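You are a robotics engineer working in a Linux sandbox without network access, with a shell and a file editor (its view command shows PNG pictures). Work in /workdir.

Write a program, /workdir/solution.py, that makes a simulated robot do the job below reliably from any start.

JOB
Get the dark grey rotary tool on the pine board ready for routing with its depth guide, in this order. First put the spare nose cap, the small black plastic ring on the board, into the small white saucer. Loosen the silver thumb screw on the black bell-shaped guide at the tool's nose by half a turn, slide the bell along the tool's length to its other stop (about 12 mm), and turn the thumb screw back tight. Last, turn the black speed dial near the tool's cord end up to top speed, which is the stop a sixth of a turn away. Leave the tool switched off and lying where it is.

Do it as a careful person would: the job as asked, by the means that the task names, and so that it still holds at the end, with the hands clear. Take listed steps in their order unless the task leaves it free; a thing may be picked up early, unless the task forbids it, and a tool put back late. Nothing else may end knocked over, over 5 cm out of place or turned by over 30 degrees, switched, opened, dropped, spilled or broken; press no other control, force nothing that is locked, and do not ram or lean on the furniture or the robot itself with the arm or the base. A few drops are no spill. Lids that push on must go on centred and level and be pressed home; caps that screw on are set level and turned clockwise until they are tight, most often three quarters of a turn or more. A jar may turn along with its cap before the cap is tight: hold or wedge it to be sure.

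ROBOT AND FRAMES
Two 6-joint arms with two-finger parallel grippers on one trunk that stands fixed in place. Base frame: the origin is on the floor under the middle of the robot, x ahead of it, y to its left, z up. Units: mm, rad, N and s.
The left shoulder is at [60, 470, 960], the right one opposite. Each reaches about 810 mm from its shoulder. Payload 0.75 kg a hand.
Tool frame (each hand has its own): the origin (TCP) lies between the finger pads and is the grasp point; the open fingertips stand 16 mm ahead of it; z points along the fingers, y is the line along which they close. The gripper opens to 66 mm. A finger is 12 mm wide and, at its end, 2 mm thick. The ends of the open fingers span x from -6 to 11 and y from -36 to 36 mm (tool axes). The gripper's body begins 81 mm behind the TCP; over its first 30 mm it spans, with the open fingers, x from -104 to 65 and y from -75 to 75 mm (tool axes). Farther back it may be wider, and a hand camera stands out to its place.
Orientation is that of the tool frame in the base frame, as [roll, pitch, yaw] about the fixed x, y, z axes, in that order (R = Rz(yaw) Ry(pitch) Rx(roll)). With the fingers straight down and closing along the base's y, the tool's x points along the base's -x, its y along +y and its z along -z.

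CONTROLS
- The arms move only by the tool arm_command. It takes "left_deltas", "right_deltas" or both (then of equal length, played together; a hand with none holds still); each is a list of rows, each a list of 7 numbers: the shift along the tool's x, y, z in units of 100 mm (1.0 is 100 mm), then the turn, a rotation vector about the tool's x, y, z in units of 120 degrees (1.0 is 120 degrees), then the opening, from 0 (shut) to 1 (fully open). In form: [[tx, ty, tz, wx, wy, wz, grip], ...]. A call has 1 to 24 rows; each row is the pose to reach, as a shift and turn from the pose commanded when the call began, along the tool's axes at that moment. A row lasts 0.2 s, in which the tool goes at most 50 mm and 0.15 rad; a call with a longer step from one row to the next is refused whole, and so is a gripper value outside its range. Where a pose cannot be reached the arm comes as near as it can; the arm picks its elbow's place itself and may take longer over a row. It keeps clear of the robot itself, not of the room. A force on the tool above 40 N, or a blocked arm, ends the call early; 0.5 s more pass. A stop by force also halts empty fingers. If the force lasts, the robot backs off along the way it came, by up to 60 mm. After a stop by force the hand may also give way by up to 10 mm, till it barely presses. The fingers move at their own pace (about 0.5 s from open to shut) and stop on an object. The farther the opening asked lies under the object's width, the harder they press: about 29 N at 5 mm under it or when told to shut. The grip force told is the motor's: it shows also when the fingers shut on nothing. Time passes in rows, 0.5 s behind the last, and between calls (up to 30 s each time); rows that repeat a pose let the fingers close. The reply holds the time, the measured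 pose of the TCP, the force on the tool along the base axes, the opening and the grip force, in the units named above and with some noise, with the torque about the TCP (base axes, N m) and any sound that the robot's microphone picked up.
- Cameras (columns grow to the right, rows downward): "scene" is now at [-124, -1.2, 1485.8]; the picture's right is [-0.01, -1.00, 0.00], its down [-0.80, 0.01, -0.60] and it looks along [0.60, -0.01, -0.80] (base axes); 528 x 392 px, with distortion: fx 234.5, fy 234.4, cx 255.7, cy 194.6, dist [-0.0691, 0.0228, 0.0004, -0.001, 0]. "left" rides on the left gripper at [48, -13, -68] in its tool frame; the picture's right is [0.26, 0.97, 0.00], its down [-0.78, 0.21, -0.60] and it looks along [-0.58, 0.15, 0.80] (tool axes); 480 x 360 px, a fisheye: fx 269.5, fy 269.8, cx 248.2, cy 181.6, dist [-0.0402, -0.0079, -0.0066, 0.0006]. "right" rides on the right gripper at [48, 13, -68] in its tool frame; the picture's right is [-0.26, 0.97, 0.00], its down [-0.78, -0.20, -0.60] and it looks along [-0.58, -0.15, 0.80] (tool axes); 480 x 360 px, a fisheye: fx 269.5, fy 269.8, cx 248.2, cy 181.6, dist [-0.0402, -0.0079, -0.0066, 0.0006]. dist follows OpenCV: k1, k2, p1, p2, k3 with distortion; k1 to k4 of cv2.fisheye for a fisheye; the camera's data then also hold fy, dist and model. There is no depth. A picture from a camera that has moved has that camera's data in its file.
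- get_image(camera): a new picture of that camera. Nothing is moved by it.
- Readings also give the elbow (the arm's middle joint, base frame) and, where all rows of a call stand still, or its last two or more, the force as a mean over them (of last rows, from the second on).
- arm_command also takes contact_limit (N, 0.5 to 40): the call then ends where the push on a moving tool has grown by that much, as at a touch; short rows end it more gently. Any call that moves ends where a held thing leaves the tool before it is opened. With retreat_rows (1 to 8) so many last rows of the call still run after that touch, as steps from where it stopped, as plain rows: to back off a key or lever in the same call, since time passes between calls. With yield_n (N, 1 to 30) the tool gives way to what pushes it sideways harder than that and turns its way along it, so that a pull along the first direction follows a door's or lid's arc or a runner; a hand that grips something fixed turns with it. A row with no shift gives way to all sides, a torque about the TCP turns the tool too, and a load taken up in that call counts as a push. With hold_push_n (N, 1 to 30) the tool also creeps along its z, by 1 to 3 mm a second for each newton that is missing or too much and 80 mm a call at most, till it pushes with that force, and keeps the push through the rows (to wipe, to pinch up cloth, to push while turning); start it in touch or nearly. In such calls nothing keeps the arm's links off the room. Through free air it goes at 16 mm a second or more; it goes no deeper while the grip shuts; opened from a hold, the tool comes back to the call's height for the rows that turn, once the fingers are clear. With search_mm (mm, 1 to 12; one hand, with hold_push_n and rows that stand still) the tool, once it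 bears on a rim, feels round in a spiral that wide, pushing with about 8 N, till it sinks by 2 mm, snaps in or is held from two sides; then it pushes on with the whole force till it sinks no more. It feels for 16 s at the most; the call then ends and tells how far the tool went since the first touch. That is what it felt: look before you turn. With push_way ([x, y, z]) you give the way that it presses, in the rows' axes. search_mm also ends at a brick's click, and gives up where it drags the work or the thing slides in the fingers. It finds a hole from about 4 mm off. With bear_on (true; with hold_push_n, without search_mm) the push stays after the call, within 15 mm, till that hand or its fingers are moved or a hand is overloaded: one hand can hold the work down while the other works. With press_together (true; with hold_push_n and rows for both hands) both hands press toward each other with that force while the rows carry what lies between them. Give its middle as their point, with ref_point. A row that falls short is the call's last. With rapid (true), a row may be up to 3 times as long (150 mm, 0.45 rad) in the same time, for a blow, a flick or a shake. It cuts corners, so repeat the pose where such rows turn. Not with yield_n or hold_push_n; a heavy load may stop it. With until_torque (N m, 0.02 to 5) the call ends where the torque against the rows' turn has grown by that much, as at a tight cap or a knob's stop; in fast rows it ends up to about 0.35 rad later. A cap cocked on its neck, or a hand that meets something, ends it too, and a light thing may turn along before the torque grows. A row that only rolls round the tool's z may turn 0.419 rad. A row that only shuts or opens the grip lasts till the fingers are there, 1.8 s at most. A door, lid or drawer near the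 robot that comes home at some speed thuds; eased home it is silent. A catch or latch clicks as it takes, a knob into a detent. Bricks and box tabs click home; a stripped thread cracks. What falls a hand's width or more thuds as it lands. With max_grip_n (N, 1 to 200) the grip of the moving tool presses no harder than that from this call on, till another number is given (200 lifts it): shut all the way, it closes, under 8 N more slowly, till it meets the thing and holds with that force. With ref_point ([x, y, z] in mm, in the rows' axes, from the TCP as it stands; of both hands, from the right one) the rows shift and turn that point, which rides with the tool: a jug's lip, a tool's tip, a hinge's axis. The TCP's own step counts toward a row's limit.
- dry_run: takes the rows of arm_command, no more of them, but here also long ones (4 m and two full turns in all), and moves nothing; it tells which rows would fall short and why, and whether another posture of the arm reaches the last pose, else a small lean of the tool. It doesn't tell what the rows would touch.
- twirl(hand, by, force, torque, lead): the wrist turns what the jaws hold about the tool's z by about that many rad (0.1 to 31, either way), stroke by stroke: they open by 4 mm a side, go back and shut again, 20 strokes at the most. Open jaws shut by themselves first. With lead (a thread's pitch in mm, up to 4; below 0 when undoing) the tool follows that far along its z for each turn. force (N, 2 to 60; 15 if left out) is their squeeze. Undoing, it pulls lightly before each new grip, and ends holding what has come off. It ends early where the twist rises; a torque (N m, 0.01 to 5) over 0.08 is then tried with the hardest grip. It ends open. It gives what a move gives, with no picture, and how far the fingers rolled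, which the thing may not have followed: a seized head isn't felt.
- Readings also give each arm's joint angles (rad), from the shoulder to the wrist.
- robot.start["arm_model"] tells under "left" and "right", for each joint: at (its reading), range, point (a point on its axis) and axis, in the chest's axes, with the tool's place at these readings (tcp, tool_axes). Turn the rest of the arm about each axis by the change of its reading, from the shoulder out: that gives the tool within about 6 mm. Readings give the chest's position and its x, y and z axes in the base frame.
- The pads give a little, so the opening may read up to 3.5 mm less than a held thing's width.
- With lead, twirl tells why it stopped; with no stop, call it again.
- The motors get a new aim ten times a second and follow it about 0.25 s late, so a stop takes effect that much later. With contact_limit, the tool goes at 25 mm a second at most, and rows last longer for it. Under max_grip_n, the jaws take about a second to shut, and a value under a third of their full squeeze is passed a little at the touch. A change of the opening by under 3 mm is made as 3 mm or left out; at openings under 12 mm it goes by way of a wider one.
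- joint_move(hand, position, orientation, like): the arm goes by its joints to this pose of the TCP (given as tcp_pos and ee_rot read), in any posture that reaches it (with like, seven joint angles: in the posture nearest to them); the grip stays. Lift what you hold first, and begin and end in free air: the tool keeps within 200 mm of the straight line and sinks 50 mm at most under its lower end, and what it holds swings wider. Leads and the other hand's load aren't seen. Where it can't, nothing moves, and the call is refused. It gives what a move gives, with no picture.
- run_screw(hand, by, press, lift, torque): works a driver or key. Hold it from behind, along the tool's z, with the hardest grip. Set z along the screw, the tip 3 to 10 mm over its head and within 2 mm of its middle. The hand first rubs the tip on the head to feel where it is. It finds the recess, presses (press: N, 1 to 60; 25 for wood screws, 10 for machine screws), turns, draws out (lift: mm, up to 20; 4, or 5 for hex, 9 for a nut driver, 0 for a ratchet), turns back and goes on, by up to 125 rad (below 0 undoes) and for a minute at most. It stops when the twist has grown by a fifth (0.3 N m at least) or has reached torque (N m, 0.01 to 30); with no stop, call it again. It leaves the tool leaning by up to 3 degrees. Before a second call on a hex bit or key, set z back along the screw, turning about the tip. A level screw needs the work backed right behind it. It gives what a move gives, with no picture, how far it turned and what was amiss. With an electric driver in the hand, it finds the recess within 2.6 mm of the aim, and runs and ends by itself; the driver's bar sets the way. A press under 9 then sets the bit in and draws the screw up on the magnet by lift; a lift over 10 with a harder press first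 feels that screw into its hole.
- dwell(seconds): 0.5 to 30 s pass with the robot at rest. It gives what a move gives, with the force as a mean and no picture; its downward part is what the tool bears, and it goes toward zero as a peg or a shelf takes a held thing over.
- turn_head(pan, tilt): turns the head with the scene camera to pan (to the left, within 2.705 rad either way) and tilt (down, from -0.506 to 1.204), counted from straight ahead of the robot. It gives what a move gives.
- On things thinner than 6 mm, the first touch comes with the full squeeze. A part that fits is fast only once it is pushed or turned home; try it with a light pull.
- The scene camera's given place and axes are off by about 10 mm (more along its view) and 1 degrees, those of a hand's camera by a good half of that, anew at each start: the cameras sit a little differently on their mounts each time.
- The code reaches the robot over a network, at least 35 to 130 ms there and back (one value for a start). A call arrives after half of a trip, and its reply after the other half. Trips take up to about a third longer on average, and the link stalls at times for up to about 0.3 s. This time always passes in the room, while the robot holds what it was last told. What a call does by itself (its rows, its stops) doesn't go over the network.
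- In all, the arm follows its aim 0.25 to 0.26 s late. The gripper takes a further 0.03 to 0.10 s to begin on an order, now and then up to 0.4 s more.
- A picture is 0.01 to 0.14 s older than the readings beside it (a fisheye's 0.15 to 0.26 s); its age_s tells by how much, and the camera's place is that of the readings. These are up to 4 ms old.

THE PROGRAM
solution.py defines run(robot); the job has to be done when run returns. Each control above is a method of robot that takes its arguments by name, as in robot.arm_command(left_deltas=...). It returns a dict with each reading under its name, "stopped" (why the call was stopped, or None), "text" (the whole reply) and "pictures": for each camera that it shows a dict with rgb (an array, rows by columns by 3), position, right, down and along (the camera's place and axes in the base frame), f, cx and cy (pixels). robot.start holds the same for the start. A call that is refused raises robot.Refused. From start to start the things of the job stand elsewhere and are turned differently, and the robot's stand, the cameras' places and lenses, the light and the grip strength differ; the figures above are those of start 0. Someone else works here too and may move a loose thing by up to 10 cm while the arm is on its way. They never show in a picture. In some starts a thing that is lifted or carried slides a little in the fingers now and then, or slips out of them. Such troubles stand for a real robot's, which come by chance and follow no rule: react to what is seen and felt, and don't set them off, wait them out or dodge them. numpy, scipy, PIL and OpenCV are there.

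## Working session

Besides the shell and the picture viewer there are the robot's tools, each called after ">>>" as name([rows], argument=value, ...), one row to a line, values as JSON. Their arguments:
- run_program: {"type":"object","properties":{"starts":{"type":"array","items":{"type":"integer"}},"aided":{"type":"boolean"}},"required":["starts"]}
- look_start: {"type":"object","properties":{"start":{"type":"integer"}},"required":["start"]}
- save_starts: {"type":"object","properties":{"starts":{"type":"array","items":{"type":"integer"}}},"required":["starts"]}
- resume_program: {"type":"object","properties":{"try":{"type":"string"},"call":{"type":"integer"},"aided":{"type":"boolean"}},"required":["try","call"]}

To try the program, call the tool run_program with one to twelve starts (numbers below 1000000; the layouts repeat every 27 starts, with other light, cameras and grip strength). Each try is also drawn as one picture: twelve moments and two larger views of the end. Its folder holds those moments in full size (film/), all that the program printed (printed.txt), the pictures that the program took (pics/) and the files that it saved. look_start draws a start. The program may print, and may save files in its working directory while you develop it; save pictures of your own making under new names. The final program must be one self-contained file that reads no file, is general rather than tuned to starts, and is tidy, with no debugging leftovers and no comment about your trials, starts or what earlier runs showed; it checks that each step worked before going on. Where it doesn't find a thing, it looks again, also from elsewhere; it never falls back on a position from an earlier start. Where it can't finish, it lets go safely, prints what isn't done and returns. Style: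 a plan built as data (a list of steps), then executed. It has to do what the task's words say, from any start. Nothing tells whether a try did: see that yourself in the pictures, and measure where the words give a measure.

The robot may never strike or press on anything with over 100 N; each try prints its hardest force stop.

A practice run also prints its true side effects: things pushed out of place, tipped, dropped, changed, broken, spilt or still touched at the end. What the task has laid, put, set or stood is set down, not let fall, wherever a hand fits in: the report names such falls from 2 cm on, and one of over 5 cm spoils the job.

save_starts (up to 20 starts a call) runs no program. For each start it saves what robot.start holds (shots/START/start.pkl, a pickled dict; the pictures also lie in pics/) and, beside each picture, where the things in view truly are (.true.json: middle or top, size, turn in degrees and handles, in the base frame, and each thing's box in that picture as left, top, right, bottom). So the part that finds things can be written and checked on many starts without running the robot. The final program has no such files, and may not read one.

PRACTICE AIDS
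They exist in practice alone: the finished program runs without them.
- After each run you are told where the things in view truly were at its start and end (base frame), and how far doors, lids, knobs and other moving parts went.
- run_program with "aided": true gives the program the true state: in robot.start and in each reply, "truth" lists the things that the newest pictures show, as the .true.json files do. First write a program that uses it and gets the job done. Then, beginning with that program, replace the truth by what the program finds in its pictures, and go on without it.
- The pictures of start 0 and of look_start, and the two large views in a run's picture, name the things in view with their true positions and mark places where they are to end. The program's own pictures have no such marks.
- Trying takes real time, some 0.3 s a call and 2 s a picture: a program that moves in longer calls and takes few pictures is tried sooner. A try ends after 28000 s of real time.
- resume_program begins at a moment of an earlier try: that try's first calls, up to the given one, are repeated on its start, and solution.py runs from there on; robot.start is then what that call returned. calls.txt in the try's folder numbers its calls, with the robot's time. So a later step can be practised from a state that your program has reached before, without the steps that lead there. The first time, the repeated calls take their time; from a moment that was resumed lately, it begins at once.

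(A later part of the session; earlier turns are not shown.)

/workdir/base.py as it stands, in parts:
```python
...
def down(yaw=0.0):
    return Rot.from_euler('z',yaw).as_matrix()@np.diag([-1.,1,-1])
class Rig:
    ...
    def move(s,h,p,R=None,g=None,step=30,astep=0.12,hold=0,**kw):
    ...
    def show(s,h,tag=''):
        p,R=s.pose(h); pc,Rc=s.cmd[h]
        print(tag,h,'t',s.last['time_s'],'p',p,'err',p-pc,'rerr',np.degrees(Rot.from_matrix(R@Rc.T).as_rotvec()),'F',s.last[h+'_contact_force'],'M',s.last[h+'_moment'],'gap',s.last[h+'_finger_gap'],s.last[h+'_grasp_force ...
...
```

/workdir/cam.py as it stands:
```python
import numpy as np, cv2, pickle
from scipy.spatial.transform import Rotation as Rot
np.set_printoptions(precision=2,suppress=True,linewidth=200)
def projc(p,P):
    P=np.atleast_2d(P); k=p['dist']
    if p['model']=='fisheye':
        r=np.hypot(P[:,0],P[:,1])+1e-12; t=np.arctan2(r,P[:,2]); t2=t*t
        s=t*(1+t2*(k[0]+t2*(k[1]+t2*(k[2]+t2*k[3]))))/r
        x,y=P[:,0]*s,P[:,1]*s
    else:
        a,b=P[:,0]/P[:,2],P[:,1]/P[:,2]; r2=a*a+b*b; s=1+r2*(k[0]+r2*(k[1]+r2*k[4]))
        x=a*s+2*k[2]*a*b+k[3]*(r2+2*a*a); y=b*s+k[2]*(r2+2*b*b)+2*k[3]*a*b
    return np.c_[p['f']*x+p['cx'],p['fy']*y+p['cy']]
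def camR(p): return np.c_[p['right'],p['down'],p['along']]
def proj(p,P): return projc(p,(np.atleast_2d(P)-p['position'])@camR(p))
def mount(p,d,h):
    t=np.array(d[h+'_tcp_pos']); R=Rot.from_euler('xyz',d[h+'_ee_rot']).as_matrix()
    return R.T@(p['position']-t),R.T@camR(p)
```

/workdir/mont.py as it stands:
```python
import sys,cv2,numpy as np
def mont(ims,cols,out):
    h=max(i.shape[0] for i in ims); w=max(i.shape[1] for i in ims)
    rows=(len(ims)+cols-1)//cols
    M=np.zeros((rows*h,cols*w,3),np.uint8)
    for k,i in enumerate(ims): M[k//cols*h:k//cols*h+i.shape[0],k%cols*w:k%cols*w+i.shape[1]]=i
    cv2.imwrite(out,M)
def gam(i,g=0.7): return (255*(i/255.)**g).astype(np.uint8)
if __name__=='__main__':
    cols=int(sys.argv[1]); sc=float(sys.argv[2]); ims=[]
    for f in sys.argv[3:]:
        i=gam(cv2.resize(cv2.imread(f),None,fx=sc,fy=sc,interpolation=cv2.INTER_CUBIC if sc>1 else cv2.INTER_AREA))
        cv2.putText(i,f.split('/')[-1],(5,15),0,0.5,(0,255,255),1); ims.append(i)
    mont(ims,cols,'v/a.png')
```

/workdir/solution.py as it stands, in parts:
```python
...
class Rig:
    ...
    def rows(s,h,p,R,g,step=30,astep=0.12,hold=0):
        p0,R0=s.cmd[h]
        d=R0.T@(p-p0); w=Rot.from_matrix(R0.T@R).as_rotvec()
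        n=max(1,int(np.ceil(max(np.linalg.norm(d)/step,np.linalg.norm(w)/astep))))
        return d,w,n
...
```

View /workdir/v/a.png

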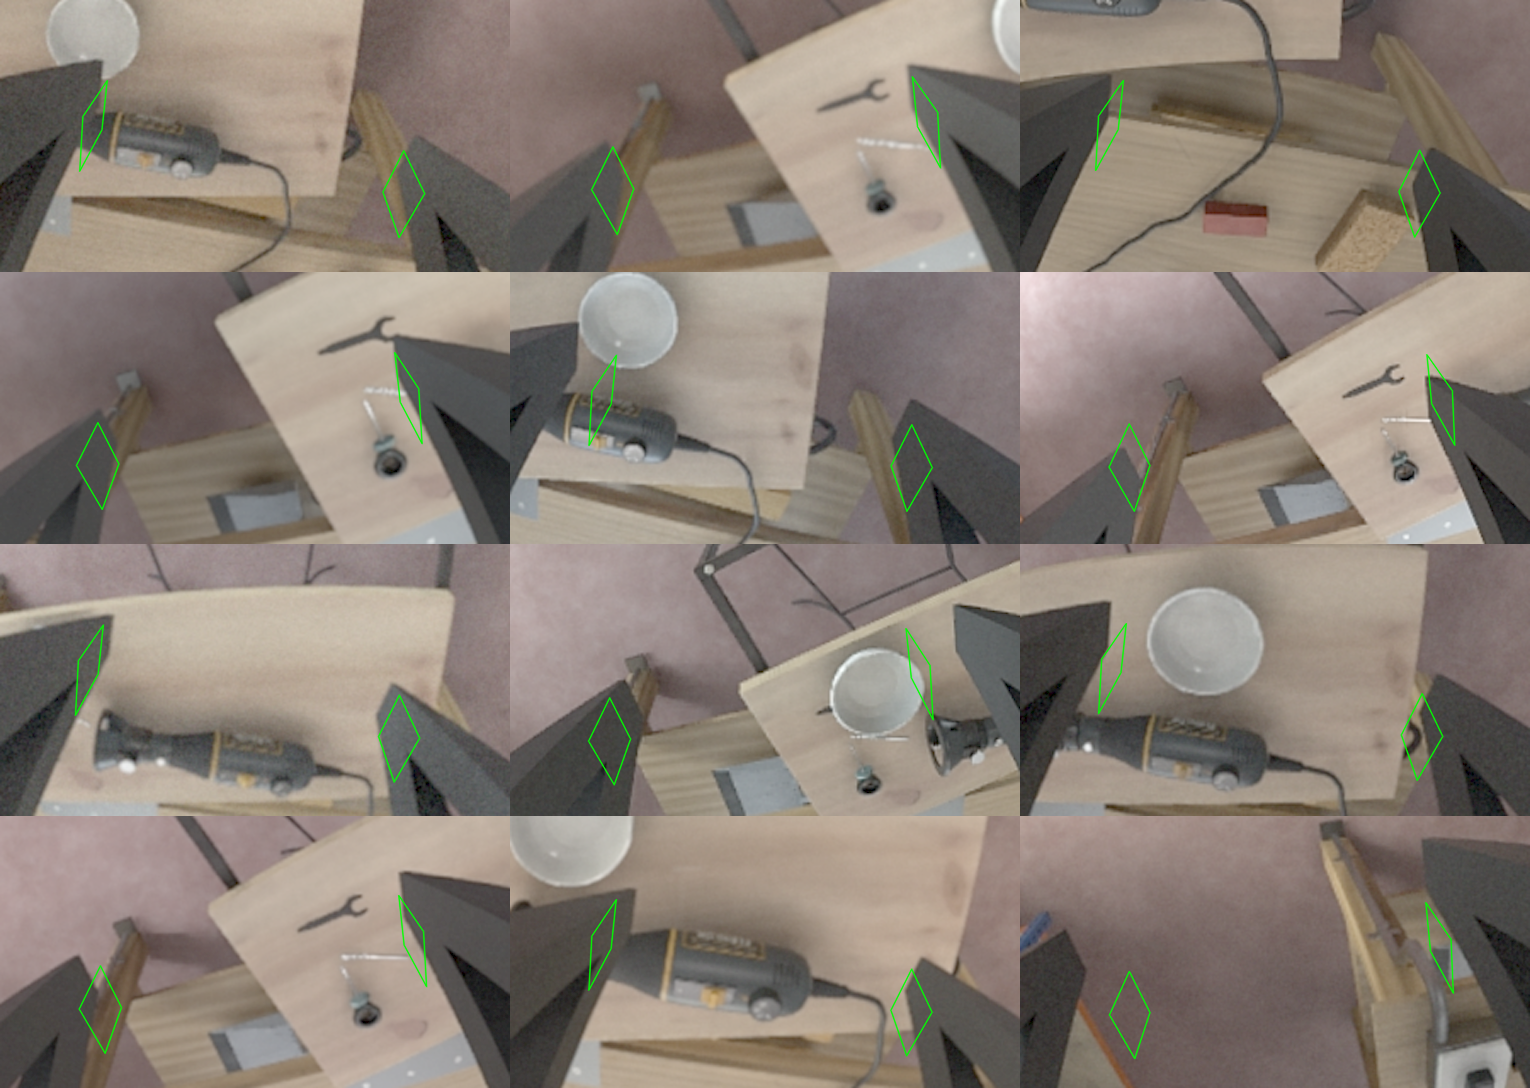

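```bash
cd /workdir; cat > kin.py <<'E'
import numpy as np
from scipy.spatial.transform import Rotation as Rot
def rotv(w):
    t=np.linalg.norm(w)
    if t<1e-12: return np.eye(3)
    x,y,z=np.asarray(w)/t; K=np.array([[0,-z,y],[z,0,-x],[-y,x,0]])
    return np.eye(3)+np.sin(t)*K+(1-np.cos(t))*K@K
def logR(R): return Rot.from_matrix(R).as_rotvec()
class Kin:
    def __init__(s,start,h):
        m=start['arm_model'][h]; s.idx=[0,1,3,4,5,6]
        c=np.array(start['chest position']); c=np.array([0,0,960.])
        s.at=np.array(m['at'])[s.idx]; s.rng=np.array(m['range'])[s.idx]
        s.pt=np.array(m['point'])[s.idx]+c; s.ax=np.array(m['axis'])[s.idx]; s.ax/=np.linalg.norm(s.ax,axis=1)[:,None]
        s.p=np.array(m['tcp'])+c; s.R=Rot.from_matrix(np.array(m['tool_axes']).T).as_matrix()
    def fk(s,q,jac=False):
        R=np.eye(3); t=np.zeros(3); A=[];P=[]
        for i in range(6):
            A.append(R@s.ax[i]); P.append(R@s.pt[i]+t)
            Q=rotv(s.ax[i]*(q[i]-s.at[i])); t=t+R@(s.pt[i]-Q@s.pt[i]); R=R@Q
        p=R@s.p+t
        if not jac: return p,R@s.R
        A=np.array(A);P=np.array(P)
        return p,R@s.R,np.r_[np.cross(A,p-P).T,A.T]
    def ik(s,p,R,q):
        q=np.array(q,float); W=np.array([1,1,1,200,200,200.])
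        for it in range(60):
            p1,R1,J=s.fk(q,True); e=np.r_[p-p1,logR(R@R1.T)]*W
            if np.linalg.norm(e)<0.005: break
            J=J*W[:,None]; d=np.linalg.solve(J.T@J+4*np.eye(6),J.T@e)
            q+=d*min(1,0.3/np.abs(d).max()); q[2]=max(q[2],0.24)
        return q,np.linalg.norm(e)
E
cat > e2.py <<'E'
def run(robot):
    g=Rig(robot); rec=[]
    print(robot.dry_run(left_deltas=[[0,0,0,0,0,0,1]])['text'])
    print(robot.dry_run(left_deltas=[[-3,0,0,0,0,0,1]])['text'])
    g.move('right',[330,-350,1050],down(),hold=2); g.show('right')
    h='left'; K=Kin(robot.start,h)
    Q=lambda: np.array(g.last[h+'_joint angles'])[K.idx]
    p=np.array([470,130,920.]); R=down()
    g.last=robot.joint_move(hand=h,position=list(p),orientation=list(Rot.from_matrix(R).as_euler('xyz'))); g.cmd[h]=(p,R); g.show(h); print(g.last['text'])
    q0,_=K.ik(p,R,Q())
    for j in range(6):
        for a in [0.004,0.008,0.012,0.016,0.02,0.03,0.04,0.036,0.032,0.028,0.024,0.02,0.01,0,-0.02,0]:
            q=q0.copy(); q[j]+=a*(1 if j<3 else 2)
            g.move(h,*K.fk(q),hold=2)
            rec.append((j,q,g.cmd[h],dict(g.last,pictures=None)))
    pickle.dump((robot.start['arm_model'],rec),open('rec.pkl','wb'))
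E
cat base.py kin.py e2.py > solution.py
python3 -c "
import pickle
from kin import *
np.set_printoptions(precision=2,suppress=True)
st=pickle.load(open('shots/0/start.pkl','rb'))
for tag,h,r,p,l in pickle.load(open('runs/004_start0/log.pkl','rb')):
    K=Kin(st,h); q=np.array(l[h+'_joint angles'])[K.idx]
    a,R=K.fk(q); print(h,a-l[h+'_tcp_pos'],np.degrees(logR(R@Rot.from_euler('xyz',l[h+'_ee_rot']).as_matrix().T)))
"
```

```text
left [ 0.28  0.01 -0.49] [ 0.07 -0.06  0.06]
left [ 0.11  0.09 -0.3 ] [-0.02 -0.02  0.09]
left [-0.18 -0.26 -0.11] [-0.05 -0.06 -0.03]
left [-0.23 -0.51  0.18] [-0.06 -0.02  0.03]
left [-0.04 -0.11  0.35] [ 0.05 -0.03 -0.04]
left [-0.13 -0.44 -0.15] [-0.01  0.01  0.03]
left [-0.01  0.35 -0.09] [0.05 0.06 0.  ]
left [-0.02  0.06 -0.53] [ 0.01  0.02 -0.01]
left [-0.25 -0.48  0.57] [-0.08 -0.07 -0.07]
left [-0.36 -0.06 -0.31] [ 0.08  0.08 -0.01]
right [-0.08  0.06 -0.05] [-0.07  0.04 -0.06]
right [ 0.27 -0.74  0.49] [-0.02  0.01  0.03]
right [ 0.67 -0.39  0.34] [ 0.01 -0.11  0.01]
right [-0.07 -0.22  0.17] [-0.03  0.08 -0.07]
right [-0.07 -0.08 -0.23] [-0.    0.03  0.04]
right [-0.04  0.04 -0.03] [-0.03  0.02 -0.  ]
```

>>> run_program(starts=[0,4], aided=true)

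```text
start 0: the program ran to its end; ended at 120 s after 100 calls; force stops 0; side effects: none; picture: runs/005_start0/film.png
truly, at the start (base frame, mm): nose cap middle [565.0, -76.0, 786.0], turned 90.0 degrees; oil saucer middle [411.0, 71.0, 794.0], turned -180.0 degrees; depth guide bell middle [510.0, 10.0, 812.0], slid to -0.0 (shut 0.0, open 12.0); rotary tool speed dial middle [510.0, 173.0, 835.0], turned to 120.0 degrees (shut 0.0, open 180.0); collet wrench middle [460.0, -87.0, 780.0], turned 99.0 degrees; spiral cutting bit middle [509.0, -58.0, 780.0], turned 163.0 degrees; depth guide middle [510.0, 29.0, 808.0], turned -180.0 degrees; disc grinding stone middle [528.0, -84.0, 785.0], turned -74.0 degrees; rotary tool power switch middle [510.0, 139.0, 834.0], slid to 0.0 (shut 0.0, open 13.0); rotary tool middle [510.0, 136.0, 805.0], turned -180.0 degrees; pine board middle [487.0, 83.0, 769.0], turned 104.0 degrees
truly, at the end (base frame, mm): nose cap middle [565.0, -76.0, 786.0], turned 90.0 degrees; oil saucer middle [411.0, 71.0, 794.0], turned -180.0 degrees; depth guide bell middle [510.0, 10.0, 812.0], slid to -0.0 (shut 0.0, open 12.0); rotary tool speed dial middle [510.0, 173.0, 835.0], turned to 120.0 degrees (shut 0.0, open 180.0); rotary tool power switch middle [510.0, 139.0, 834.0], slid to 0.0 (shut 0.0, open 13.0); rotary tool middle [510.0, 136.0, 805.0], turned -180.0 degrees; shaft lock button middle [510.0, 56.0, 825.0], slid to -0.0 (shut 0.0, open 3.0); depth guide middle [510.0, 29.0, 808.0], turned -180.0 degrees; pine board middle [487.0, 83.0, 769.0], turned 104.0 degrees; collet wrench middle [460.0, -87.0, 780.0], turned 99.0 degrees; polishing compound block middle [740.0, 300.0, 771.0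], turned 96.0 degrees; rotary tool cord middle [812.0, -59.0, 769.0]; sanding block middle [740.0, 440.0, 775.0], turned 170.0 degrees; wrought iron stand middle [416.0, 77.0, 379.0], turned 104.0 degrees
truly, parts that move: depth guide bell slides from 0 (shut) to 12 (open) mm: -0 at the start, -0 to -0 on the way, -0 at the end; rotary tool speed dial turns from 0 (shut) to 180 (open) degrees: 120 at the start, 120 to 120 on the way, 120 at the end; rotary tool power switch slides from 0 (shut) to 13 (open) mm: 0 at the start, 0 to 0 on the way, 0 at the end; shaft lock button slides from 0 (shut) to 3 (open) mm: -0 at the start, -0 to -0 on the way, -0 at the end
every row is in reach
left hand would fall short: row 1 (row 1: joint 5 at its end (1 is at the shoulder); short by 148.0 mm and 0.0 rad; no clear posture reaches the last pose from here)
 right t 3.0 p [ 333.  -348.4 1046.6] err [ 3.   1.6 -3.4] rerr [ 0.21  0.52 -0.09] F [12.8, 6.9, 5.6] M [-0.19, 0.16, 0.01] gap 65.9 0.1 q [0.414, -0.194, 0.0, 1.829, 0.007, 1.513, 0.415]
 left t 4.4 p [465.  132.3 913.2] err [-5.   2.3 -6.8] rerr [ 0.78  1.03 -0.04] F [-17.1, 14.3, -2.0] M [0.16, 0.42, 0.08] gap 65.9 0.0 q [0.695, 0.681, 0.0, 1.031, 0.002, 1.452, 0.695]
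time_s: 4.4
left_tcp_pos: [465.0, 132.3, 913.2]
left_ee_rot: [3.128, -0.018, 3.141]
left_contact_force: [-17.1, 14.3, -2.0]
left_moment: [0.16, 0.42, 0.08]
left_finger_gap: 65.9
left_grasp_force: 0.0
left_joint angles: [0.695, 0.681, 0.0, 1.031, 0.002, 1.452, 0.695]
left_elbow: [241.0, 319.1, 1156.0]
right_tcp_pos: [332.8, -348.6, 1046.4]
right_ee_rot: [3.138, -0.009, 3.138]
right_contact_force: [11.6, 5.7, 5.0]
right_moment: [-0.12, 0.1, -0.07]
right_finger_gap: 65.9
right_grasp_force: 0.0
right_joint angles: [0.414, -0.194, 0.0, 1.831, 0.007, 1.513, 0.415]
right_elbow: [61.1, -470.0, 1266.1]
chest position: [0.2, -0.0, 960.2]
chest axes: [[1.0, 0.0, 0.0], [0.0, 1.0, 0.0], [0.0, 0.0, 1.0]]
head pan, tilt: [-0.014, 0.929]

start 4: the program ran to its end; ended at 120 s after 100 calls; force stops 0; side effects: none; picture: runs/005_start4/film.png
truly, at the start (base frame, mm): nose cap middle [565.0, -76.0, 786.0], turned 90.0 degrees; oil saucer middle [411.0, 139.0, 794.0], turned -1.0 degrees; depth guide bell middle [510.0, 10.0, 812.0], slid to -0.0 (shut 0.0, open 12.0); rotary tool speed dial middle [510.0, 173.0, 835.0], turned to 120.0 degrees (shut 0.0, open 180.0); rotary tool power switch middle [510.0, 139.0, 834.0], slid to 0.0 (shut 0.0, open 13.0); collet wrench middle [460.0, -87.0, 780.0], turned 99.0 degrees; rotary tool middle [510.0, 136.0, 805.0], turned -180.0 degrees; spiral cutting bit middle [509.0, -58.0, 780.0], turned 163.0 degrees; depth guide middle [510.0, 29.0, 808.0], turned -180.0 degrees; pine board middle [487.0, 83.0, 769.0], turned 104.0 degrees; disc grinding stone middle [528.0, -84.0, 785.0], turned -74.0 degrees
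truly, at the end (base frame, mm): oil saucer middle [411.0, 139.0, 794.0], turned -1.0 degrees; depth guide thumb screw middle [510.0, 27.0, 838.0], turned to 0.0 degrees (shut 0.0, open 180.0); depth guide bell middle [510.0, 10.0, 812.0], slid to -0.0 (shut 0.0, open 12.0); rotary tool speed dial middle [510.0, 173.0, 835.0], turned to 120.0 degrees (shut 0.0, open 180.0); rotary tool power switch middle [510.0, 139.0, 834.0], slid to 0.0 (shut 0.0, open 13.0); rotary tool middle [510.0, 136.0, 805.0], turned -180.0 degrees; shaft lock button middle [510.0, 56.0, 825.0], slid to -0.0 (shut 0.0, open 3.0); pine board middle [487.0, 83.0, 769.0], turned 104.0 degrees; depth guide middle [510.0, 29.0, 808.0], turned -180.0 degrees; router bit middle [510.0, 11.0, 809.0], turned -180.0 degrees; collet wrench middle [460.0, -87.0, 780.0], turned 99.0 degrees; polishing compound block middle [740.0, 300.0, 771.0], turned 96.0 degrees; rotary tool cord middle [812.0, -59.0, 769.0]; sanding block middle [740.0, 440.0, 775.0], turned 170.0 degrees; wrought iron stand middle [416.0, 77.0, 379.0], turned 104.0 degrees
truly, parts that move: depth guide bell slides from 0 (shut) to 12 (open) mm: -0 at the start, -0 to -0 on the way, -0 at the end; rotary tool speed dial turns from 0 (shut) to 180 (open) degrees: 120 at the start, 120 to 120 on the way, 120 at the end; rotary tool power switch slides from 0 (shut) to 13 (open) mm: 0 at the start, 0 to 0 on the way, 0 at the end; depth guide thumb screw turns from 0 (shut) to 180 (open) degrees: 0 at the start, 0 to 0 on the way, 0 at the end; shaft lock button slides from 0 (shut) to 3 (open) mm: -0 at the start, -0 to -0 on the way, -0 at the end
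every row is in reach
left hand would fall short: row 1 (row 1: the arm is stretched; short by 123.0 mm and 0.0 rad; no clear posture reaches the last pose from here)
 right t 2.8 p [ 330.4 -348.  1046.9] err [ 0.4  2.  -3.1] rerr [ 0.03  0.8  -0.09] F [12.3, 6.8, 5.4] M [-0.27, 0.23, -0.06] gap 66.0 0.1 q [0.421, -0.195, 0.0, 1.831, 0.005, 1.52, 0.421]
 left t 4.2 p [464.4 132.2 913. ] err [-5.6  2.2 -7. ] rerr [0.89 1.03 0.03] F [-17.9, 13.2, -1.2] M [0.25, 0.31, 0.03] gap 66.0 0.1 q [0.696, 0.679, 0.0, 1.037, 0.0, 1.449, 0.695]
time_s: 4.2
left_tcp_pos: [464.4, 132.2, 913.0]
left_ee_rot: [3.126, -0.018, -3.141]
left_contact_force: [-17.9, 13.2, -1.2]
left_moment: [0.25, 0.31, 0.03]
left_finger_gap: 66.0
left_grasp_force: 0.1
left_joint angles: [0.696, 0.679, 0.0, 1.037, 0.0, 1.449, 0.695]
left_elbow: [240.0, 319.8, 1155.9]
right_tcp_pos: [330.3, -348.2, 1046.8]
right_ee_rot: [3.141, -0.014, 3.14]
right_contact_force: [11.0, 6.1, 5.0]
right_moment: [-0.23, 0.2, -0.01]
right_finger_gap: 66.0
right_grasp_force: 0.1
right_joint angles: [0.419, -0.197, 0.0, 1.833, 0.005, 1.52, 0.421]
right_elbow: [59.9, -469.8, 1266.2]
chest position: [-0.2, 0.0, 960.1]
chest axes: [[1.0, 0.0, 0.0], [0.0, 1.0, 0.0], [0.0, 0.0, 1.0]]
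head pan, tilt: [-0.134, 0.695]
```

```bash
cd /workdir; cat > an2.py <<'E'
import pickle,sys
from kin import *
np.set_printoptions(precision=1,suppress=True,linewidth=200)
am,rec=pickle.load(open(sys.argv[1]+'/rec.pkl','rb'))
K=Kin({'arm_model':am,'chest position':[0,0,960]},'left'); h='left'
for j in range(6):
    out=[];tq=[];cm=[];oth=[]
    for jj,q,cmd,l in rec:
        if jj!=j: continue
        qr=np.array(l[h+'_joint angles'])[K.idx]
        p,R,J=K.fk(qr,True)
        tau=J.T@np.r_[np.array(l[h+'_mean force'])/1000,l[h+'_moment']]
        out.append((q-qr)[j]*1000); tq.append(tau[j]); cm.append(q[j]*1000); oth.append((q-qr)*1000)
    print('j',j,'cmd',np.array(cm)-cm[-1]); print('   lag',np.array(out)); print('   tau',np.round(tq,2).tolist()); print('   others',oth[0],oth[-1])
E
python3 an2.py runs/005_start0; python3 an2.py runs/005_start4
```

```text
j 0 cmd [  4.   8.  12.  16.  20.  30.  40.  36.  32.  28.  24.  20.  10.   0. -20.   0.]
   lag [ 1.2  2.2  2.2  1.2  2.2  3.2  4.2  0.2 -3.8 -5.8 -2.8 -4.8 -4.8 -3.8 -2.8  1.2]
   tau [0.01, -0.27, -0.28, -0.33, -0.27, -0.32, -0.35, 0.09, 0.11, 0.18, 0.15, 0.46, 0.26, 0.39, 0.41, -0.1]
   others [  1.2  -4.4 -14.2  -1.6   0.6  -1.6] [  1.2 -16.4  -6.2  -1.6  -1.4  -3.6]
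j 1 cmd [  4.   8.  12.  16.  20.  30.  40.  36.  32.  28.  24.  20.  10.   0. -20.   0.]
   lag [-12.4  -8.4  -6.4 -13.4  -9.4 -11.4  -4.4 -10.4 -14.4 -18.4 -22.4 -26.4 -36.4 -44.4 -43.4 -23.4]
   tau [1.74, 0.47, -0.78, 0.44, -2.68, 1.46, -2.32, -0.41, 2.66, -0.35, -1.52, 0.53, -0.36, 0.6, -0.94, 1.01]
   others [ -0.8 -12.4  -4.2   0.4  -1.4  -3.6] [  1.2 -23.4 -11.2  -1.6   5.6  -1.6]
j 2 cmd [  4.   8.  12.  16.  20.  30.  40.  36.  32.  28.  24.  20.  10.   0. -20.   0.]
   lag [ -7.2  -1.2  -1.2  -7.2  -3.2   6.8   0.8  -1.2  -3.2  -7.2  -9.2 -12.2 -16.2 -21.2 -15.2  -4.2]
   tau [3.26, 2.4, -3.85, -4.24, 0.45, -1.97, -2.36, 3.66, 2.84, 2.61, 4.52, -2.93, 2.94, 2.38, 4.42, -4.16]
   others [  1.2 -23.4  -7.2  -1.6   3.6  -1.6] [ -0.8 -22.4  -4.2   0.4   0.6  -1.6]
j 3 cmd [  8.  16.  24.  32.  40.  60.  80.  72.  64.  56.  48.  40.  20.   0. -40.   0.]
   lag [ 6.4  2.4  3.4  2.4  3.4  4.4  3.4 -4.6 -3.6 -4.6 -3.6 -4.6 -2.6 -1.6 -1.6  0.4]
   tau [-0.14, -0.11, -0.14, -0.11, -0.02, -0.12, -0.02, -0.05, 0.06, 0.11, 0.05, 0.11, 0.05, 0.07, 0.06, -0.11]
   others [ -0.8 -22.4  -4.2   6.4   0.6  -1.6] [ -0.8 -22.4  -6.2   0.4   1.6   0.4]
j 4 cmd [  8.  16.  24.  32.  40.  60.  80.  72.  64.  56.  48.  40.  20.   0. -40.   0.]
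   lag [  9.6   5.6  -2.4   5.6  -0.4   4.6   5.6  -2.4  -7.4  -1.4  -4.4  -5.4 -13.4   0.6  -3.4   7.6]
   tau [-2.26, -0.29, 2.44, -2.2, 2.62, -0.93, -0.85, 0.71, 2.52, 0.45, 0.8, 2.38, 1.94, -1.33, 1.34, -0.77]
   others [ -0.8 -22.4  -6.2   0.4   9.6   0.4] [  1.2 -22.4  -2.2   0.4   7.6   2.4]
j 5 cmd [  8.  16.  24.  32.  40.  60.  80.  72.  64.  56.  48.  40.  20.   0. -40.   0.]
   lag [ 3.4  2.4  5.4  7.4  7.4  4.4  5.4 -4.6 -7.6 -4.6 -5.6 -8.6 -4.6  0.4 -4.6  3.4]
   tau [-0.03, -0.01, -0.02, -0.05, -0.06, -0.05, -0.02, -0.01, 0.06, 0.05, 0.02, 0.01, 0.03, 0.04, 0.03, -0.0]
   others [  1.2 -22.4  -4.2   2.4   7.6   3.4] [  1.2 -22.4 -13.2  -2.6  10.6   3.4]
j 0 cmd [  4.   8.  12.  16.  20.  30.  40.  36.  32.  28.  24.  20.  10.   0. -20.   0.]
   lag [ 0.3  2.3  2.3  1.3  3.3  1.3  4.3  0.3 -3.7 -3.7 -4.7 -4.7 -4.7 -2.7 -4.7  1.3]
   tau [0.02, -0.53, -0.34, -0.49, -0.44, -0.18, -0.52, 0.18, 0.22, 0.2, 0.28, 0.26, 0.21, 0.24, 0.38, -0.34]
   others [  0.3  -4.3 -16.4   0.5   1.8  -1.6] [  1.3 -13.3  -9.4   2.5   3.8  -1.6]
j 1 cmd [  4.   8.  12.  16.  20.  30.  40.  36.  32.  28.  24.  20.  10.   0. -20.   0.]
   lag [-11.3  -7.3  -6.3  -4.3 -12.3  -4.3  -8.3 -12.3 -16.3 -20.3 -24.3 -28.3 -38.3 -48.3 -45.3 -25.3]
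   tau [1.87, 0.56, -0.91, -1.84, -1.28, -2.53, 0.27, 2.48, 2.93, -1.76, 0.75, -0.83, -1.06, 1.53, 0.06, -1.62]
   others [  1.3 -11.3  -7.4   2.5  -1.2  -1.6] [  1.3 -25.3  -6.4   2.5   0.8  -1.6]
j 2 cmd [  4.   8.  12.  16.  20.  30.  40.  36.  32.  28.  24.  20.  10.   0. -20.   0.]
   lag [ -5.4  -1.4   0.6  -3.4  -5.4  -2.4   2.6  -3.4  -7.4  -2.4  -6.4  -8.4 -16.4 -18.4 -12.4   7.6]
   tau [-4.81, -2.13, -2.21, -1.06, -4.38, -3.91, -2.54, -2.13, 2.64, 2.92, 1.05, -0.27, 4.0, 1.5, 4.8, -2.44]
   others [  1.3 -25.3  -5.4   2.5   3.8  -1.6] [  1.3 -23.3   7.6   0.5  -3.2  -1.6]
j 3 cmd [  8.  16.  24.  32.  40.  60.  80.  72.  64.  56.  48.  40.  20.   0. -40.   0.]
   lag [ 1.5  0.5  3.5  4.5  2.5  2.5  0.5 -2.5 -1.5 -4.5 -3.5 -3.5 -3.5 -1.5 -1.5  3.5]
   tau [-0.02, -0.15, -0.05, -0.15, -0.04, -0.12, -0.15, 0.12, 0.08, 0.04, 0.09, 0.17, 0.14, 0.11, 0.05, -0.18]
   others [  1.3 -23.3   6.6   1.5  -3.2  -1.6] [  1.3 -23.3  -6.4   3.5   0.8  -3.6]
j 4 cmd [  8.  16.  24.  32.  40.  60.  80.  72.  64.  56.  48.  40.  20.   0. -40.   0.]
   lag [  8.8   2.8   6.8  -2.2   5.8   0.8  12.8  -1.2  -7.2  -3.2 -11.2  -1.2  -6.2  -8.2  -6.2   5.8]
   tau [-1.1, -0.75, -1.2, 2.46, -2.58, 1.84, -1.16, 1.61, 3.2, -0.6, 1.3, -0.9, 0.02, 1.31, 0.04, -0.96]
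   others [  1.3 -23.3  -6.4   0.5   8.8  -3.6] [  1.3 -22.3  -4.4  -1.5   5.8  -3.6]
j 5 cmd [  8.  16.  24.  32.  40.  60.  80.  72.  64.  56.  48.  40.  20.   0. -40.   0.]
   lag [ 4.4  5.4  3.4  7.4  1.4  9.4  5.4 -2.6 -1.6 -9.6 -0.6 -5.6 -0.6 -3.6 -1.6  5.4]
   tau [-0.03, 0.02, 0.01, -0.02, -0.06, -0.05, -0.05, -0.04, 0.03, -0.01, 0.01, 0.02, -0.01, 0.03, 0.0, -0.05]
   others [  1.3 -22.3  -4.4  -1.5   5.8   4.4] [  1.3 -22.3  -0.4   0.5  -5.2   5.4]
```

```bash
cd /workdir; python3 -c "
import pickle,cv2,numpy as np
for s in list(range(29))+[54]:
    d=pickle.load(open(f'shots/{s}/start.pkl','rb')); o=[]
    for c in ('left','right','scene'):
        g=d['pictures'][c]['rgb'].astype(float).mean(2)
        a=cv2.GaussianBlur(g,(0,0),0.8); b=cv2.GaussianBlur(g,(0,0),2.5)
        G=lambda a:np.hypot(cv2.Sobel(a,-1,1,0),cv2.Sobel(a,-1,0,1))
        m=G(b)>np.percentile(G(b),97)
        o+= [c,'%.2f'%(np.percentile(G(a)[m]/G(b)[m],90)),'n%.1f'%(1.48*np.median(np.abs(g-cv2.medianBlur(g.astype(np.float32),3)))),'m%d'%g.mean()]
    print(s,*o)
"
cat > rig.py <<'E'
import numpy as np, cv2, pickle, time
from scipy.spatial.transform import Rotation as Rot
np.set_printoptions(precision=2,suppress=True,linewidth=200)
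SH={'left':np.array([60,470,960.]),'right':np.array([60,-470,960.])}
def handR(yaw,lean=0.,toward=0.):
    "fingers down, camera looking toward azimuth yaw; then fingers leaned by lean toward azimuth toward"
    R=rotv([0,0,yaw])@np.diag([-1.,1,-1])
    return rotv(lean*np.array([np.sin(toward),-np.cos(toward),0]))@R
def radial(h,p): return np.arctan2(p[1]-SH[h][1],p[0]-SH[h][0])
class Rig:
    def __init__(s,robot):
        s.r=robot; s.last=robot.start; s.grip={'left':1.,'right':1.}; s.log=[]; s.c={}
        s.K={h:Kin(robot.start,h) for h in SH}
    def q(s,h): return np.array(s.last[h+'_joint angles'])[s.K[h].idx]
    def pose(s,h):
        return np.array(s.last[h+'_tcp_pos'],float),Rot.from_euler('xyz',s.last[h+'_ee_rot']).as_matrix()
    def qf(s,h): return s.K[h].ik(*s.pose(h),s.q(h))[0]
    def sync(s,h):
        p,R=s.pose(h); p=p+[0,0,10]
        s.last=s.r.joint_move(hand=h,position=p.tolist(),orientation=Rot.from_matrix(R).as_euler('xyz').tolist())
        s.c[h]=s.K[h].ik(p,R,s.q(h))[0]
    def ik(s,h,p,R):
        sg=-1 if h=='left' else 1
        q0=np.array([sg*radial(h,p),0.7,0.9,0,1.3,0]); R0=s.K[h].fk(q0)[1]
        D=R0.T@R; w=np.arctan2(D[1,0]-D[0,1],D[0,0]+D[1,1]); q0[5]=w*np.sign(s.K[h].ax[5]@s.K[h].R[:,2])
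        return s.K[h].ik(p,R,q0)
    def play(s,h,qs,g=None,**kw):
        K=s.K[h]
        if g is not None: s.grip[h]=g
        for i in range(0,len(qs),24):
            p0,R0=K.fk(s.c[h]); rows=[]
            for q in qs[i:i+24]:
                p,R=K.fk(q); rows.append([*map(float,R0.T@(p-p0)/100),*map(float,logR(R0.T@R)/np.radians(120)),float(s.grip[h])])
            s.last=s.r.arm_command(**{h+'_deltas':rows},**kw); s.c[h]=qs[i:i+24][-1].copy()
            if s.last['stopped']: print('STOP',s.last['stopped']); break
        return s.last
    def goq(s,h,q,g=None,step=30,astep=0.12,hold=1,n=None,**kw):
        c=s.c[h]; K=s.K[h]
        if n is None:
            P=[K.fk(c+(q-c)*t) for t in np.linspace(0,1,9)]
            n=int(np.ceil(8*max(max(np.linalg.norm(a[0]-b[0])/step,np.linalg.norm(logR(a[1].T@b[1]))/astep) for a,b in zip(P,P[1:]))))
        n=max(n,1)
        return s.play(h,[c+(q-c)*k/n for k in range(1,n+1)]+[q]*hold,g,**kw)
    def go(s,h,p,R,**kw):
        q,e=s.ik(h,np.array(p,float),R)
        if e>0.5 or (q<s.K[h].rng[:,0]).any() or (q>s.K[h].rng[:,1]).any(): print('unreachable',p,e,q); return None
        return s.goq(h,q+np.array([0,-0.02,-0.008,0,0,0]),**kw)
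    def show(s,h,tag=''):
        print(tag,h,'t',s.last['time_s'],'p',s.pose(h)[0],'lag',(s.c[h]-s.qf(h))*1000,'F',s.last[h+'_contact_force'],'M',s.last[h+'_moment'],'gap',s.last[h+'_finger_gap'],s.last[h+'_grasp_force'])
    def pic(s,cam,tag=''):
        r=s.r.get_image(camera=cam)
        s.log.append((tag,cam,{k:v for k,v in r.items() if k!='pictures'},dict(r['pictures'][cam]),dict(s.last,pictures=None)))
        return r['pictures'][cam]
    def save(s): pickle.dump(s.log,open('log.pkl','wb'))
def truth(d): return {t['name']:t for t in d.get('truth',[])}
E
cat > e3.py <<'E'
def run(robot):
    g=Rig(robot); T=truth(robot.start)
    for h in SH: g.sync(h)
    g.go('right',[300,-450,1050],handR(0))
    h='left'; S=np.array(T['rotary tool']['centre'])+[0,-109,33]; D=S+[0,146,-3]
    def view(tip,yaw,lean,toward,tag):
        R=handR(np.radians(yaw),np.radians(lean),np.radians(toward))
        if g.go(h,tip-16*R[:,2],R,hold=3): g.pic(h,tag)
    view(S+[0,70,90],0,0,0,'mid')
    view(S+[0,70,45],0,0,0,'mid')
    view(S+[0,0,25],0,0,0,'S')
    view(S+[0,0,25],0,-25,0,'S')
    view(S+[-10,0,20],0,25,0,'S')
    view(S+[-35,0,15],0,45,0,'S')
    view(S+[-15,0,20],-45,30,-45,'S')
    view(S+[0,0,25],-90,10,-90,'S')
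    view(S+[0,25,25],-90,35,-90,'S')
    view(S+[0,0,30],-90,0,0,'S')
    view(S+[0,0,30],-150,0,0,'S')
    view(S+[0,0,30],-180,0,0,'S')
    view(S+[0,0,30],-90,0,0,'S')
    view(S+[0,0,30],0,0,0,'S')
    view(S+[0,0,30],90,0,0,'S')
    view(D+[0,0,30],90,0,0,'D')
    view(D+[0,0,25],0,0,0,'D')
    view(D+[0,0,25],0,-25,0,'D')
    view(D+[-35,0,15],0,45,0,'D')
    view(D+[-35,-70,15],0,45,0,'D')
    view(D+[0,0,25],-90,0,0,'D')
    view(D+[0,0,25],-90,-25,-90,'D')
    view(D+[0,30,20],-90,40,-90,'D')
    view(D+[0,-40,60],0,0,0,'D')
    g.save()
    # repeatability of descents
    K=g.K[h]; R=handR(-0.7,0.2,-0.7); rng=np.random.default_rng(0)
    qa=g.ik(h,np.array([490,60,930.]),R)[0]; qb=g.ik(h,np.array([490,60,905.]),R)[0]
    print('dq',(qb-qa)*1000)
    for n in (1,2,4,10):
        L=[];P=[]
        for k in range(6):
            o=rng.normal(0,0.004,6)
            g.goq(h,qa-(qb-qa)*1.5+o); g.goq(h,qa+o,n=3); g.goq(h,qb+o,n=n)
            L.append((g.c[h]-g.qf(h))*1000); P.append(g.pose(h)[0]-K.fk(g.c[h])[0])
        print(n,'lag',np.mean(L,0),np.std(L,0),'pos',np.mean(P,0),np.std(P,0))
E
cat kin.py rig.py e3.py > solution.py
```

```text
0 left 2.46 n1.5 m58 right 2.02 n0.5 m72 scene 2.59 n0.5 m47
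1 left 2.61 n0.5 m50 right 2.19 n0.5 m68 scene 2.58 n0.5 m65
2 left 2.50 n1.0 m64 right 2.50 n0.5 m82 scene 2.56 n1.5 m55
3 left 2.15 n1.5 m74 right 2.57 n1.0 m66 scene 2.49 n1.0 m74
4 left 2.46 n1.0 m55 right 2.32 n0.5 m73 scene 2.54 n0.5 m69
5 left 2.30 n0.5 m72 right 2.34 n1.0 m50 scene 2.50 n1.0 m63
6 left 2.31 n1.5 m75 right 2.08 n0.5 m74 scene 2.54 n1.0 m69
7 left 2.57 n1.0 m54 right 2.25 n0.5 m60 scene 2.52 n0.5 m58
8 left 2.70 n1.0 m84 right 2.45 n1.0 m85 scene 2.55 n1.0 m71
9 left 2.56 n1.0 m56 right 2.16 n0.5 m65 scene 2.81 n0.5 m61
10 left 2.53 n1.0 m74 right 2.50 n1.5 m89 scene 2.70 n1.0 m69
11 left 2.46 n1.0 m91 right 2.49 n1.0 m82 scene 2.41 n0.5 m62
12 left 2.04 n0.5 m52 right 2.60 n0.5 m69 scene 2.76 n0.5 m59
13 left 2.63 n1.0 m72 right 2.25 n0.5 m84 scene 2.68 n1.5 m74
14 left 2.38 n1.5 m68 right 2.32 n1.0 m94 scene 2.50 n1.0 m62
15 left 2.14 n0.5 m72 right 2.33 n0.5 m54 scene 2.45 n1.0 m61
16 left 2.38 n0.5 m58 right 2.51 n1.0 m76 scene 2.68 n0.5 m57
17 left 2.43 n1.0 m70 right 2.63 n1.0 m72 scene 2.43 n1.0 m74
18 left 2.55 n0.5 m72 right 2.07 n0.5 m48 scene 2.58 n0.5 m58
19 left 2.57 n0.5 m50 right 2.44 n0.5 m66 scene 2.45 n1.0 m68
20 left 2.20 n0.5 m71 right 2.24 n1.0 m81 scene 2.47 n0.5 m58
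21 left 2.54 n1.0 m66 right 2.53 n1.5 m55 scene 2.34 n0.5 m60
22 left 2.49 n1.0 m66 right 2.55 n1.5 m87 scene 2.66 n1.0 m73
23 left 2.27 n1.0 m61 right 2.12 n0.0 m77 scene 2.37 n0.5 m77
24 left 2.50 n1.0 m92 right 2.11 n1.0 m57 scene 2.65 n1.0 m68
25 left 2.37 n1.0 m67 right 2.50 n1.5 m81 scene 2.56 n1.5 m53
26 left 2.12 n0.5 m70 right 2.47 n0.5 m83 scene 2.77 n1.5 m60
27 left 2.32 n0.5 m75 right 2.31 n1.0 m88 scene 2.51 n0.5 m67
28 left 2.47 n1.5 m69 right 2.52 n1.0 m54 scene 2.52 n0.5 m56
54 left 2.41 n1.0 m60 right 2.61 n1.0 m90 scene 2.60 n1.0 m72
```

>>> run_program(starts=[1], aided=true)

```text
start 1: the program ran to its end; ended at 186 s after 121 calls; force stops 0; side effects: none; picture: runs/006_start1/film.png
truly, at the start (base frame, mm): nose cap middle [515.0, -26.0, 786.0], turned 90.0 degrees; oil saucer middle [348.0, 194.0, 794.0], turned 69.0 degrees; depth guide thumb screw middle [460.0, 77.0, 838.0], turned to 0.0 degrees (shut 0.0, open 180.0); depth guide bell middle [460.0, 60.0, 812.0], slid to -0.0 (shut 0.0, open 12.0); rotary tool speed dial middle [460.0, 223.0, 835.0], turned to 120.0 degrees (shut 0.0, open 180.0); collet wrench middle [410.0, -37.0, 780.0], turned 99.0 degrees; rotary tool power switch middle [460.0, 189.0, 834.0], slid to 0.0 (shut 0.0, open 13.0); spiral cutting bit middle [459.0, -8.0, 780.0], turned 163.0 degrees; disc grinding stone middle [478.0, -34.0, 785.0], turned -74.0 degrees; rotary tool middle [460.0, 186.0, 805.0], turned -180.0 degrees; depth guide middle [460.0, 79.0, 808.0], turned -180.0 degrees; shaft lock button middle [460.0, 106.0, 825.0], slid to -0.0 (shut 0.0, open 3.0); pine board middle [437.0, 133.0, 769.0], turned 104.0 degrees; polishing compound block middle [690.0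, 350.0, 771.0], turned 96.0 degrees; sanding block middle [690.0, 490.0, 775.0], turned 170.0 degrees
truly, at the end (base frame, mm): nose cap middle [515.0, -26.0, 786.0], turned 90.0 degrees; oil saucer middle [348.0, 194.0, 794.0], turned 69.0 degrees; depth guide thumb screw middle [468.0, 98.0, 838.0], turned to 0.0 degrees (shut 0.0, open 180.0); depth guide bell middle [467.0, 81.0, 812.0], slid to -0.0 (shut 0.0, open 12.0); rotary tool speed dial middle [468.0, 244.0, 835.0], turned to 120.3 degrees (shut 0.0, open 180.0); router bit middle [467.0, 82.0, 809.0], turned 180.0 degrees; collet nut middle [468.0, 95.0, 809.0], turned to 0.0 degrees (shut 0.0, open 180.0); depth guide middle [468.0, 100.0, 808.0], turned 180.0 degrees; shaft lock button middle [468.0, 127.0, 825.0], slid to -0.0 (shut 0.0, open 3.0); spiral cutting bit middle [459.0, -8.0, 780.0], turned 163.0 degrees; disc grinding stone middle [478.0, -34.0, 785.0], turned -74.0 degrees; pine board middle [437.0, 133.0, 769.0], turned 104.0 degrees; rotary tool power switch middle [468.0, 210.0, 834.0], slid to 0.1 (shut 0.0, open 13.0); collet wrench middle [410.0, -37.0, 780.0], turned 99.0 degrees; rotary tool middle [468.0, 207.0, 805.0], turned 180.0 degrees; rotary tool cord middle [764.0, -7.0, 769.0]
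truly, parts that move: depth guide thumb screw turns from 0 (shut) to 180 (open) degrees: 0 at the start, 0 to 0 on the way, 0 at the end; depth guide bell slides from 0 (shut) to 12 (open) mm: -0 at the start, -0 to -0 on the way, -0 at the end; rotary tool speed dial turns from 0 (shut) to 180 (open) degrees: 120 at the start, 120 to 120.3 on the way, 120.3 at the end; rotary tool power switch slides from 0 (shut) to 13 (open) mm: 0 at the start, 0 to 0.2 on the way, 0.1 at the end; shaft lock button slides from 0 (shut) to 3 (open) mm: -0 at the start, -0 to -0 on the way, -0 at the end; collet nut turns from 0 (shut) to 180 (open) degrees: 0 at the start, 0 to 0 on the way, 0 at the end
unreachable [466.76  77.   877.5 ] 510.8889553801033 [0.67 2.14 0.24 1.76 2.95 8.65]
dq [ -0.     6.99  70.54  -0.26 -77.52   1.07]
1 lag [ 0.5  -6.22 -4.18 -0.82 -2.4   1.74] [0.89 3.36 6.76 2.19 4.32 0.81] pos [-1.17  1.33 -5.2 ] [0.61 0.51 1.64]
2 lag [  0.97 -11.08  -0.69  -1.6   -3.01   2.46] [1.9  4.16 9.3  2.03 6.25 2.05] pos [-0.84  1.19 -6.91] [0.56 1.26 3.41]
4 lag [ -0.17 -13.23  -0.9   -0.59  -2.8    1.1 ] [1.69 4.75 6.53 2.11 6.69 3.36] pos [-1.26  0.92 -8.26] [0.72 0.54 2.57]
10 lag [  0.28 -12.22  -0.94  -1.13  -2.77   1.85] [0.92 1.91 3.34 2.54 3.12 2.24] pos [-1.11  0.99 -7.67] [0.54 0.67 1.98]
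```

```bash
cd /workdir; python3 -c "
from cam import *
from mont import *
L=pickle.load(open('runs/006_start1/log.pkl','rb'))
ims=[]
for k,(tag,h,r,p,l) in enumerate(L):
    T={t['name']:t for t in r['truth']}
    print(k,tag,l['left_tcp_pos'],T.get('rotary tool',{}).get('centre'),T.get('rotary tool',{}).get('yaw'))
    i=gam(p['rgb'][:,:,::-1].copy(),0.6); cv2.putText(i,str(k),(5,20),0,0.7,(0,255,255),2); ims.append(cv2.resize(i,None,fx=0.8,fy=0.8,interpolation=cv2.INTER_AREA))
mont(ims,5,'v/a.png')
"
```

```text
0 mid [458.8, 149.3, 950.0] [460.0, 186.0, 805.0] -180.0
1 mid [461.3, 146.7, 909.3] [460.0, 186.0, 805.0] -180.0
2 S [459.7, 77.3, 883.5] [460.0, 186.0, 805.0] -180.0
3 S [443.5, 78.5, 860.1] [460.0, 186.0, 805.0] -180.0
4 S [414.7, 77.5, 853.7] [460.0, 186.0, 805.0] -180.0
5 S [438.4, 82.5, 861.2] [460.0, 186.0, 805.0] -180.0
6 S [459.2, 78.8, 884.1] [460.0, 186.0, 805.0] -180.0
7 S [458.8, 110.6, 864.6] [460.0, 186.0, 805.0] -180.0
8 S [460.5, 77.4, 888.9] [460.0, 186.0, 805.0] -180.0
9 S [461.2, 77.3, 888.5] [460.0, 186.0, 805.0] -180.0
10 S [461.2, 77.2, 888.5] [460.0, 186.0, 805.0] -180.0
11 S [461.0, 77.3, 889.2] [460.0, 186.0, 805.0] -180.0
12 S [461.0, 76.6, 888.9] [460.0, 186.0, 805.0] -180.0
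13 S [461.1, 76.1, 887.2] [460.0, 186.0, 805.0] -180.0
14 D [459.4, 222.0, 871.3] [460.0, 186.0, 805.0] -180.0
15 D [460.4, 222.5, 871.2] [460.0, 186.0, 805.0] -180.0
16 D [467.3, 222.8, 879.7] [460.0, 186.0, 805.0] -180.0
17 D [414.8, 221.3, 857.6] [470.0, 205.0, 806.0] 179.0
18 D [414.1, 152.7, 866.7] [470.0, 205.0, 806.0] 179.0
19 D [459.4, 222.8, 881.5] [470.0, 205.0, 806.0] 179.0
20 D [461.1, 216.3, 879.6] [470.0, 205.0, 806.0] 179.0
21 D [460.9, 262.8, 861.0] [468.0, 207.0, 805.0] 180.0
22 D [460.9, 183.4, 916.2] [468.0, 207.0, 805.0] 180.0
```

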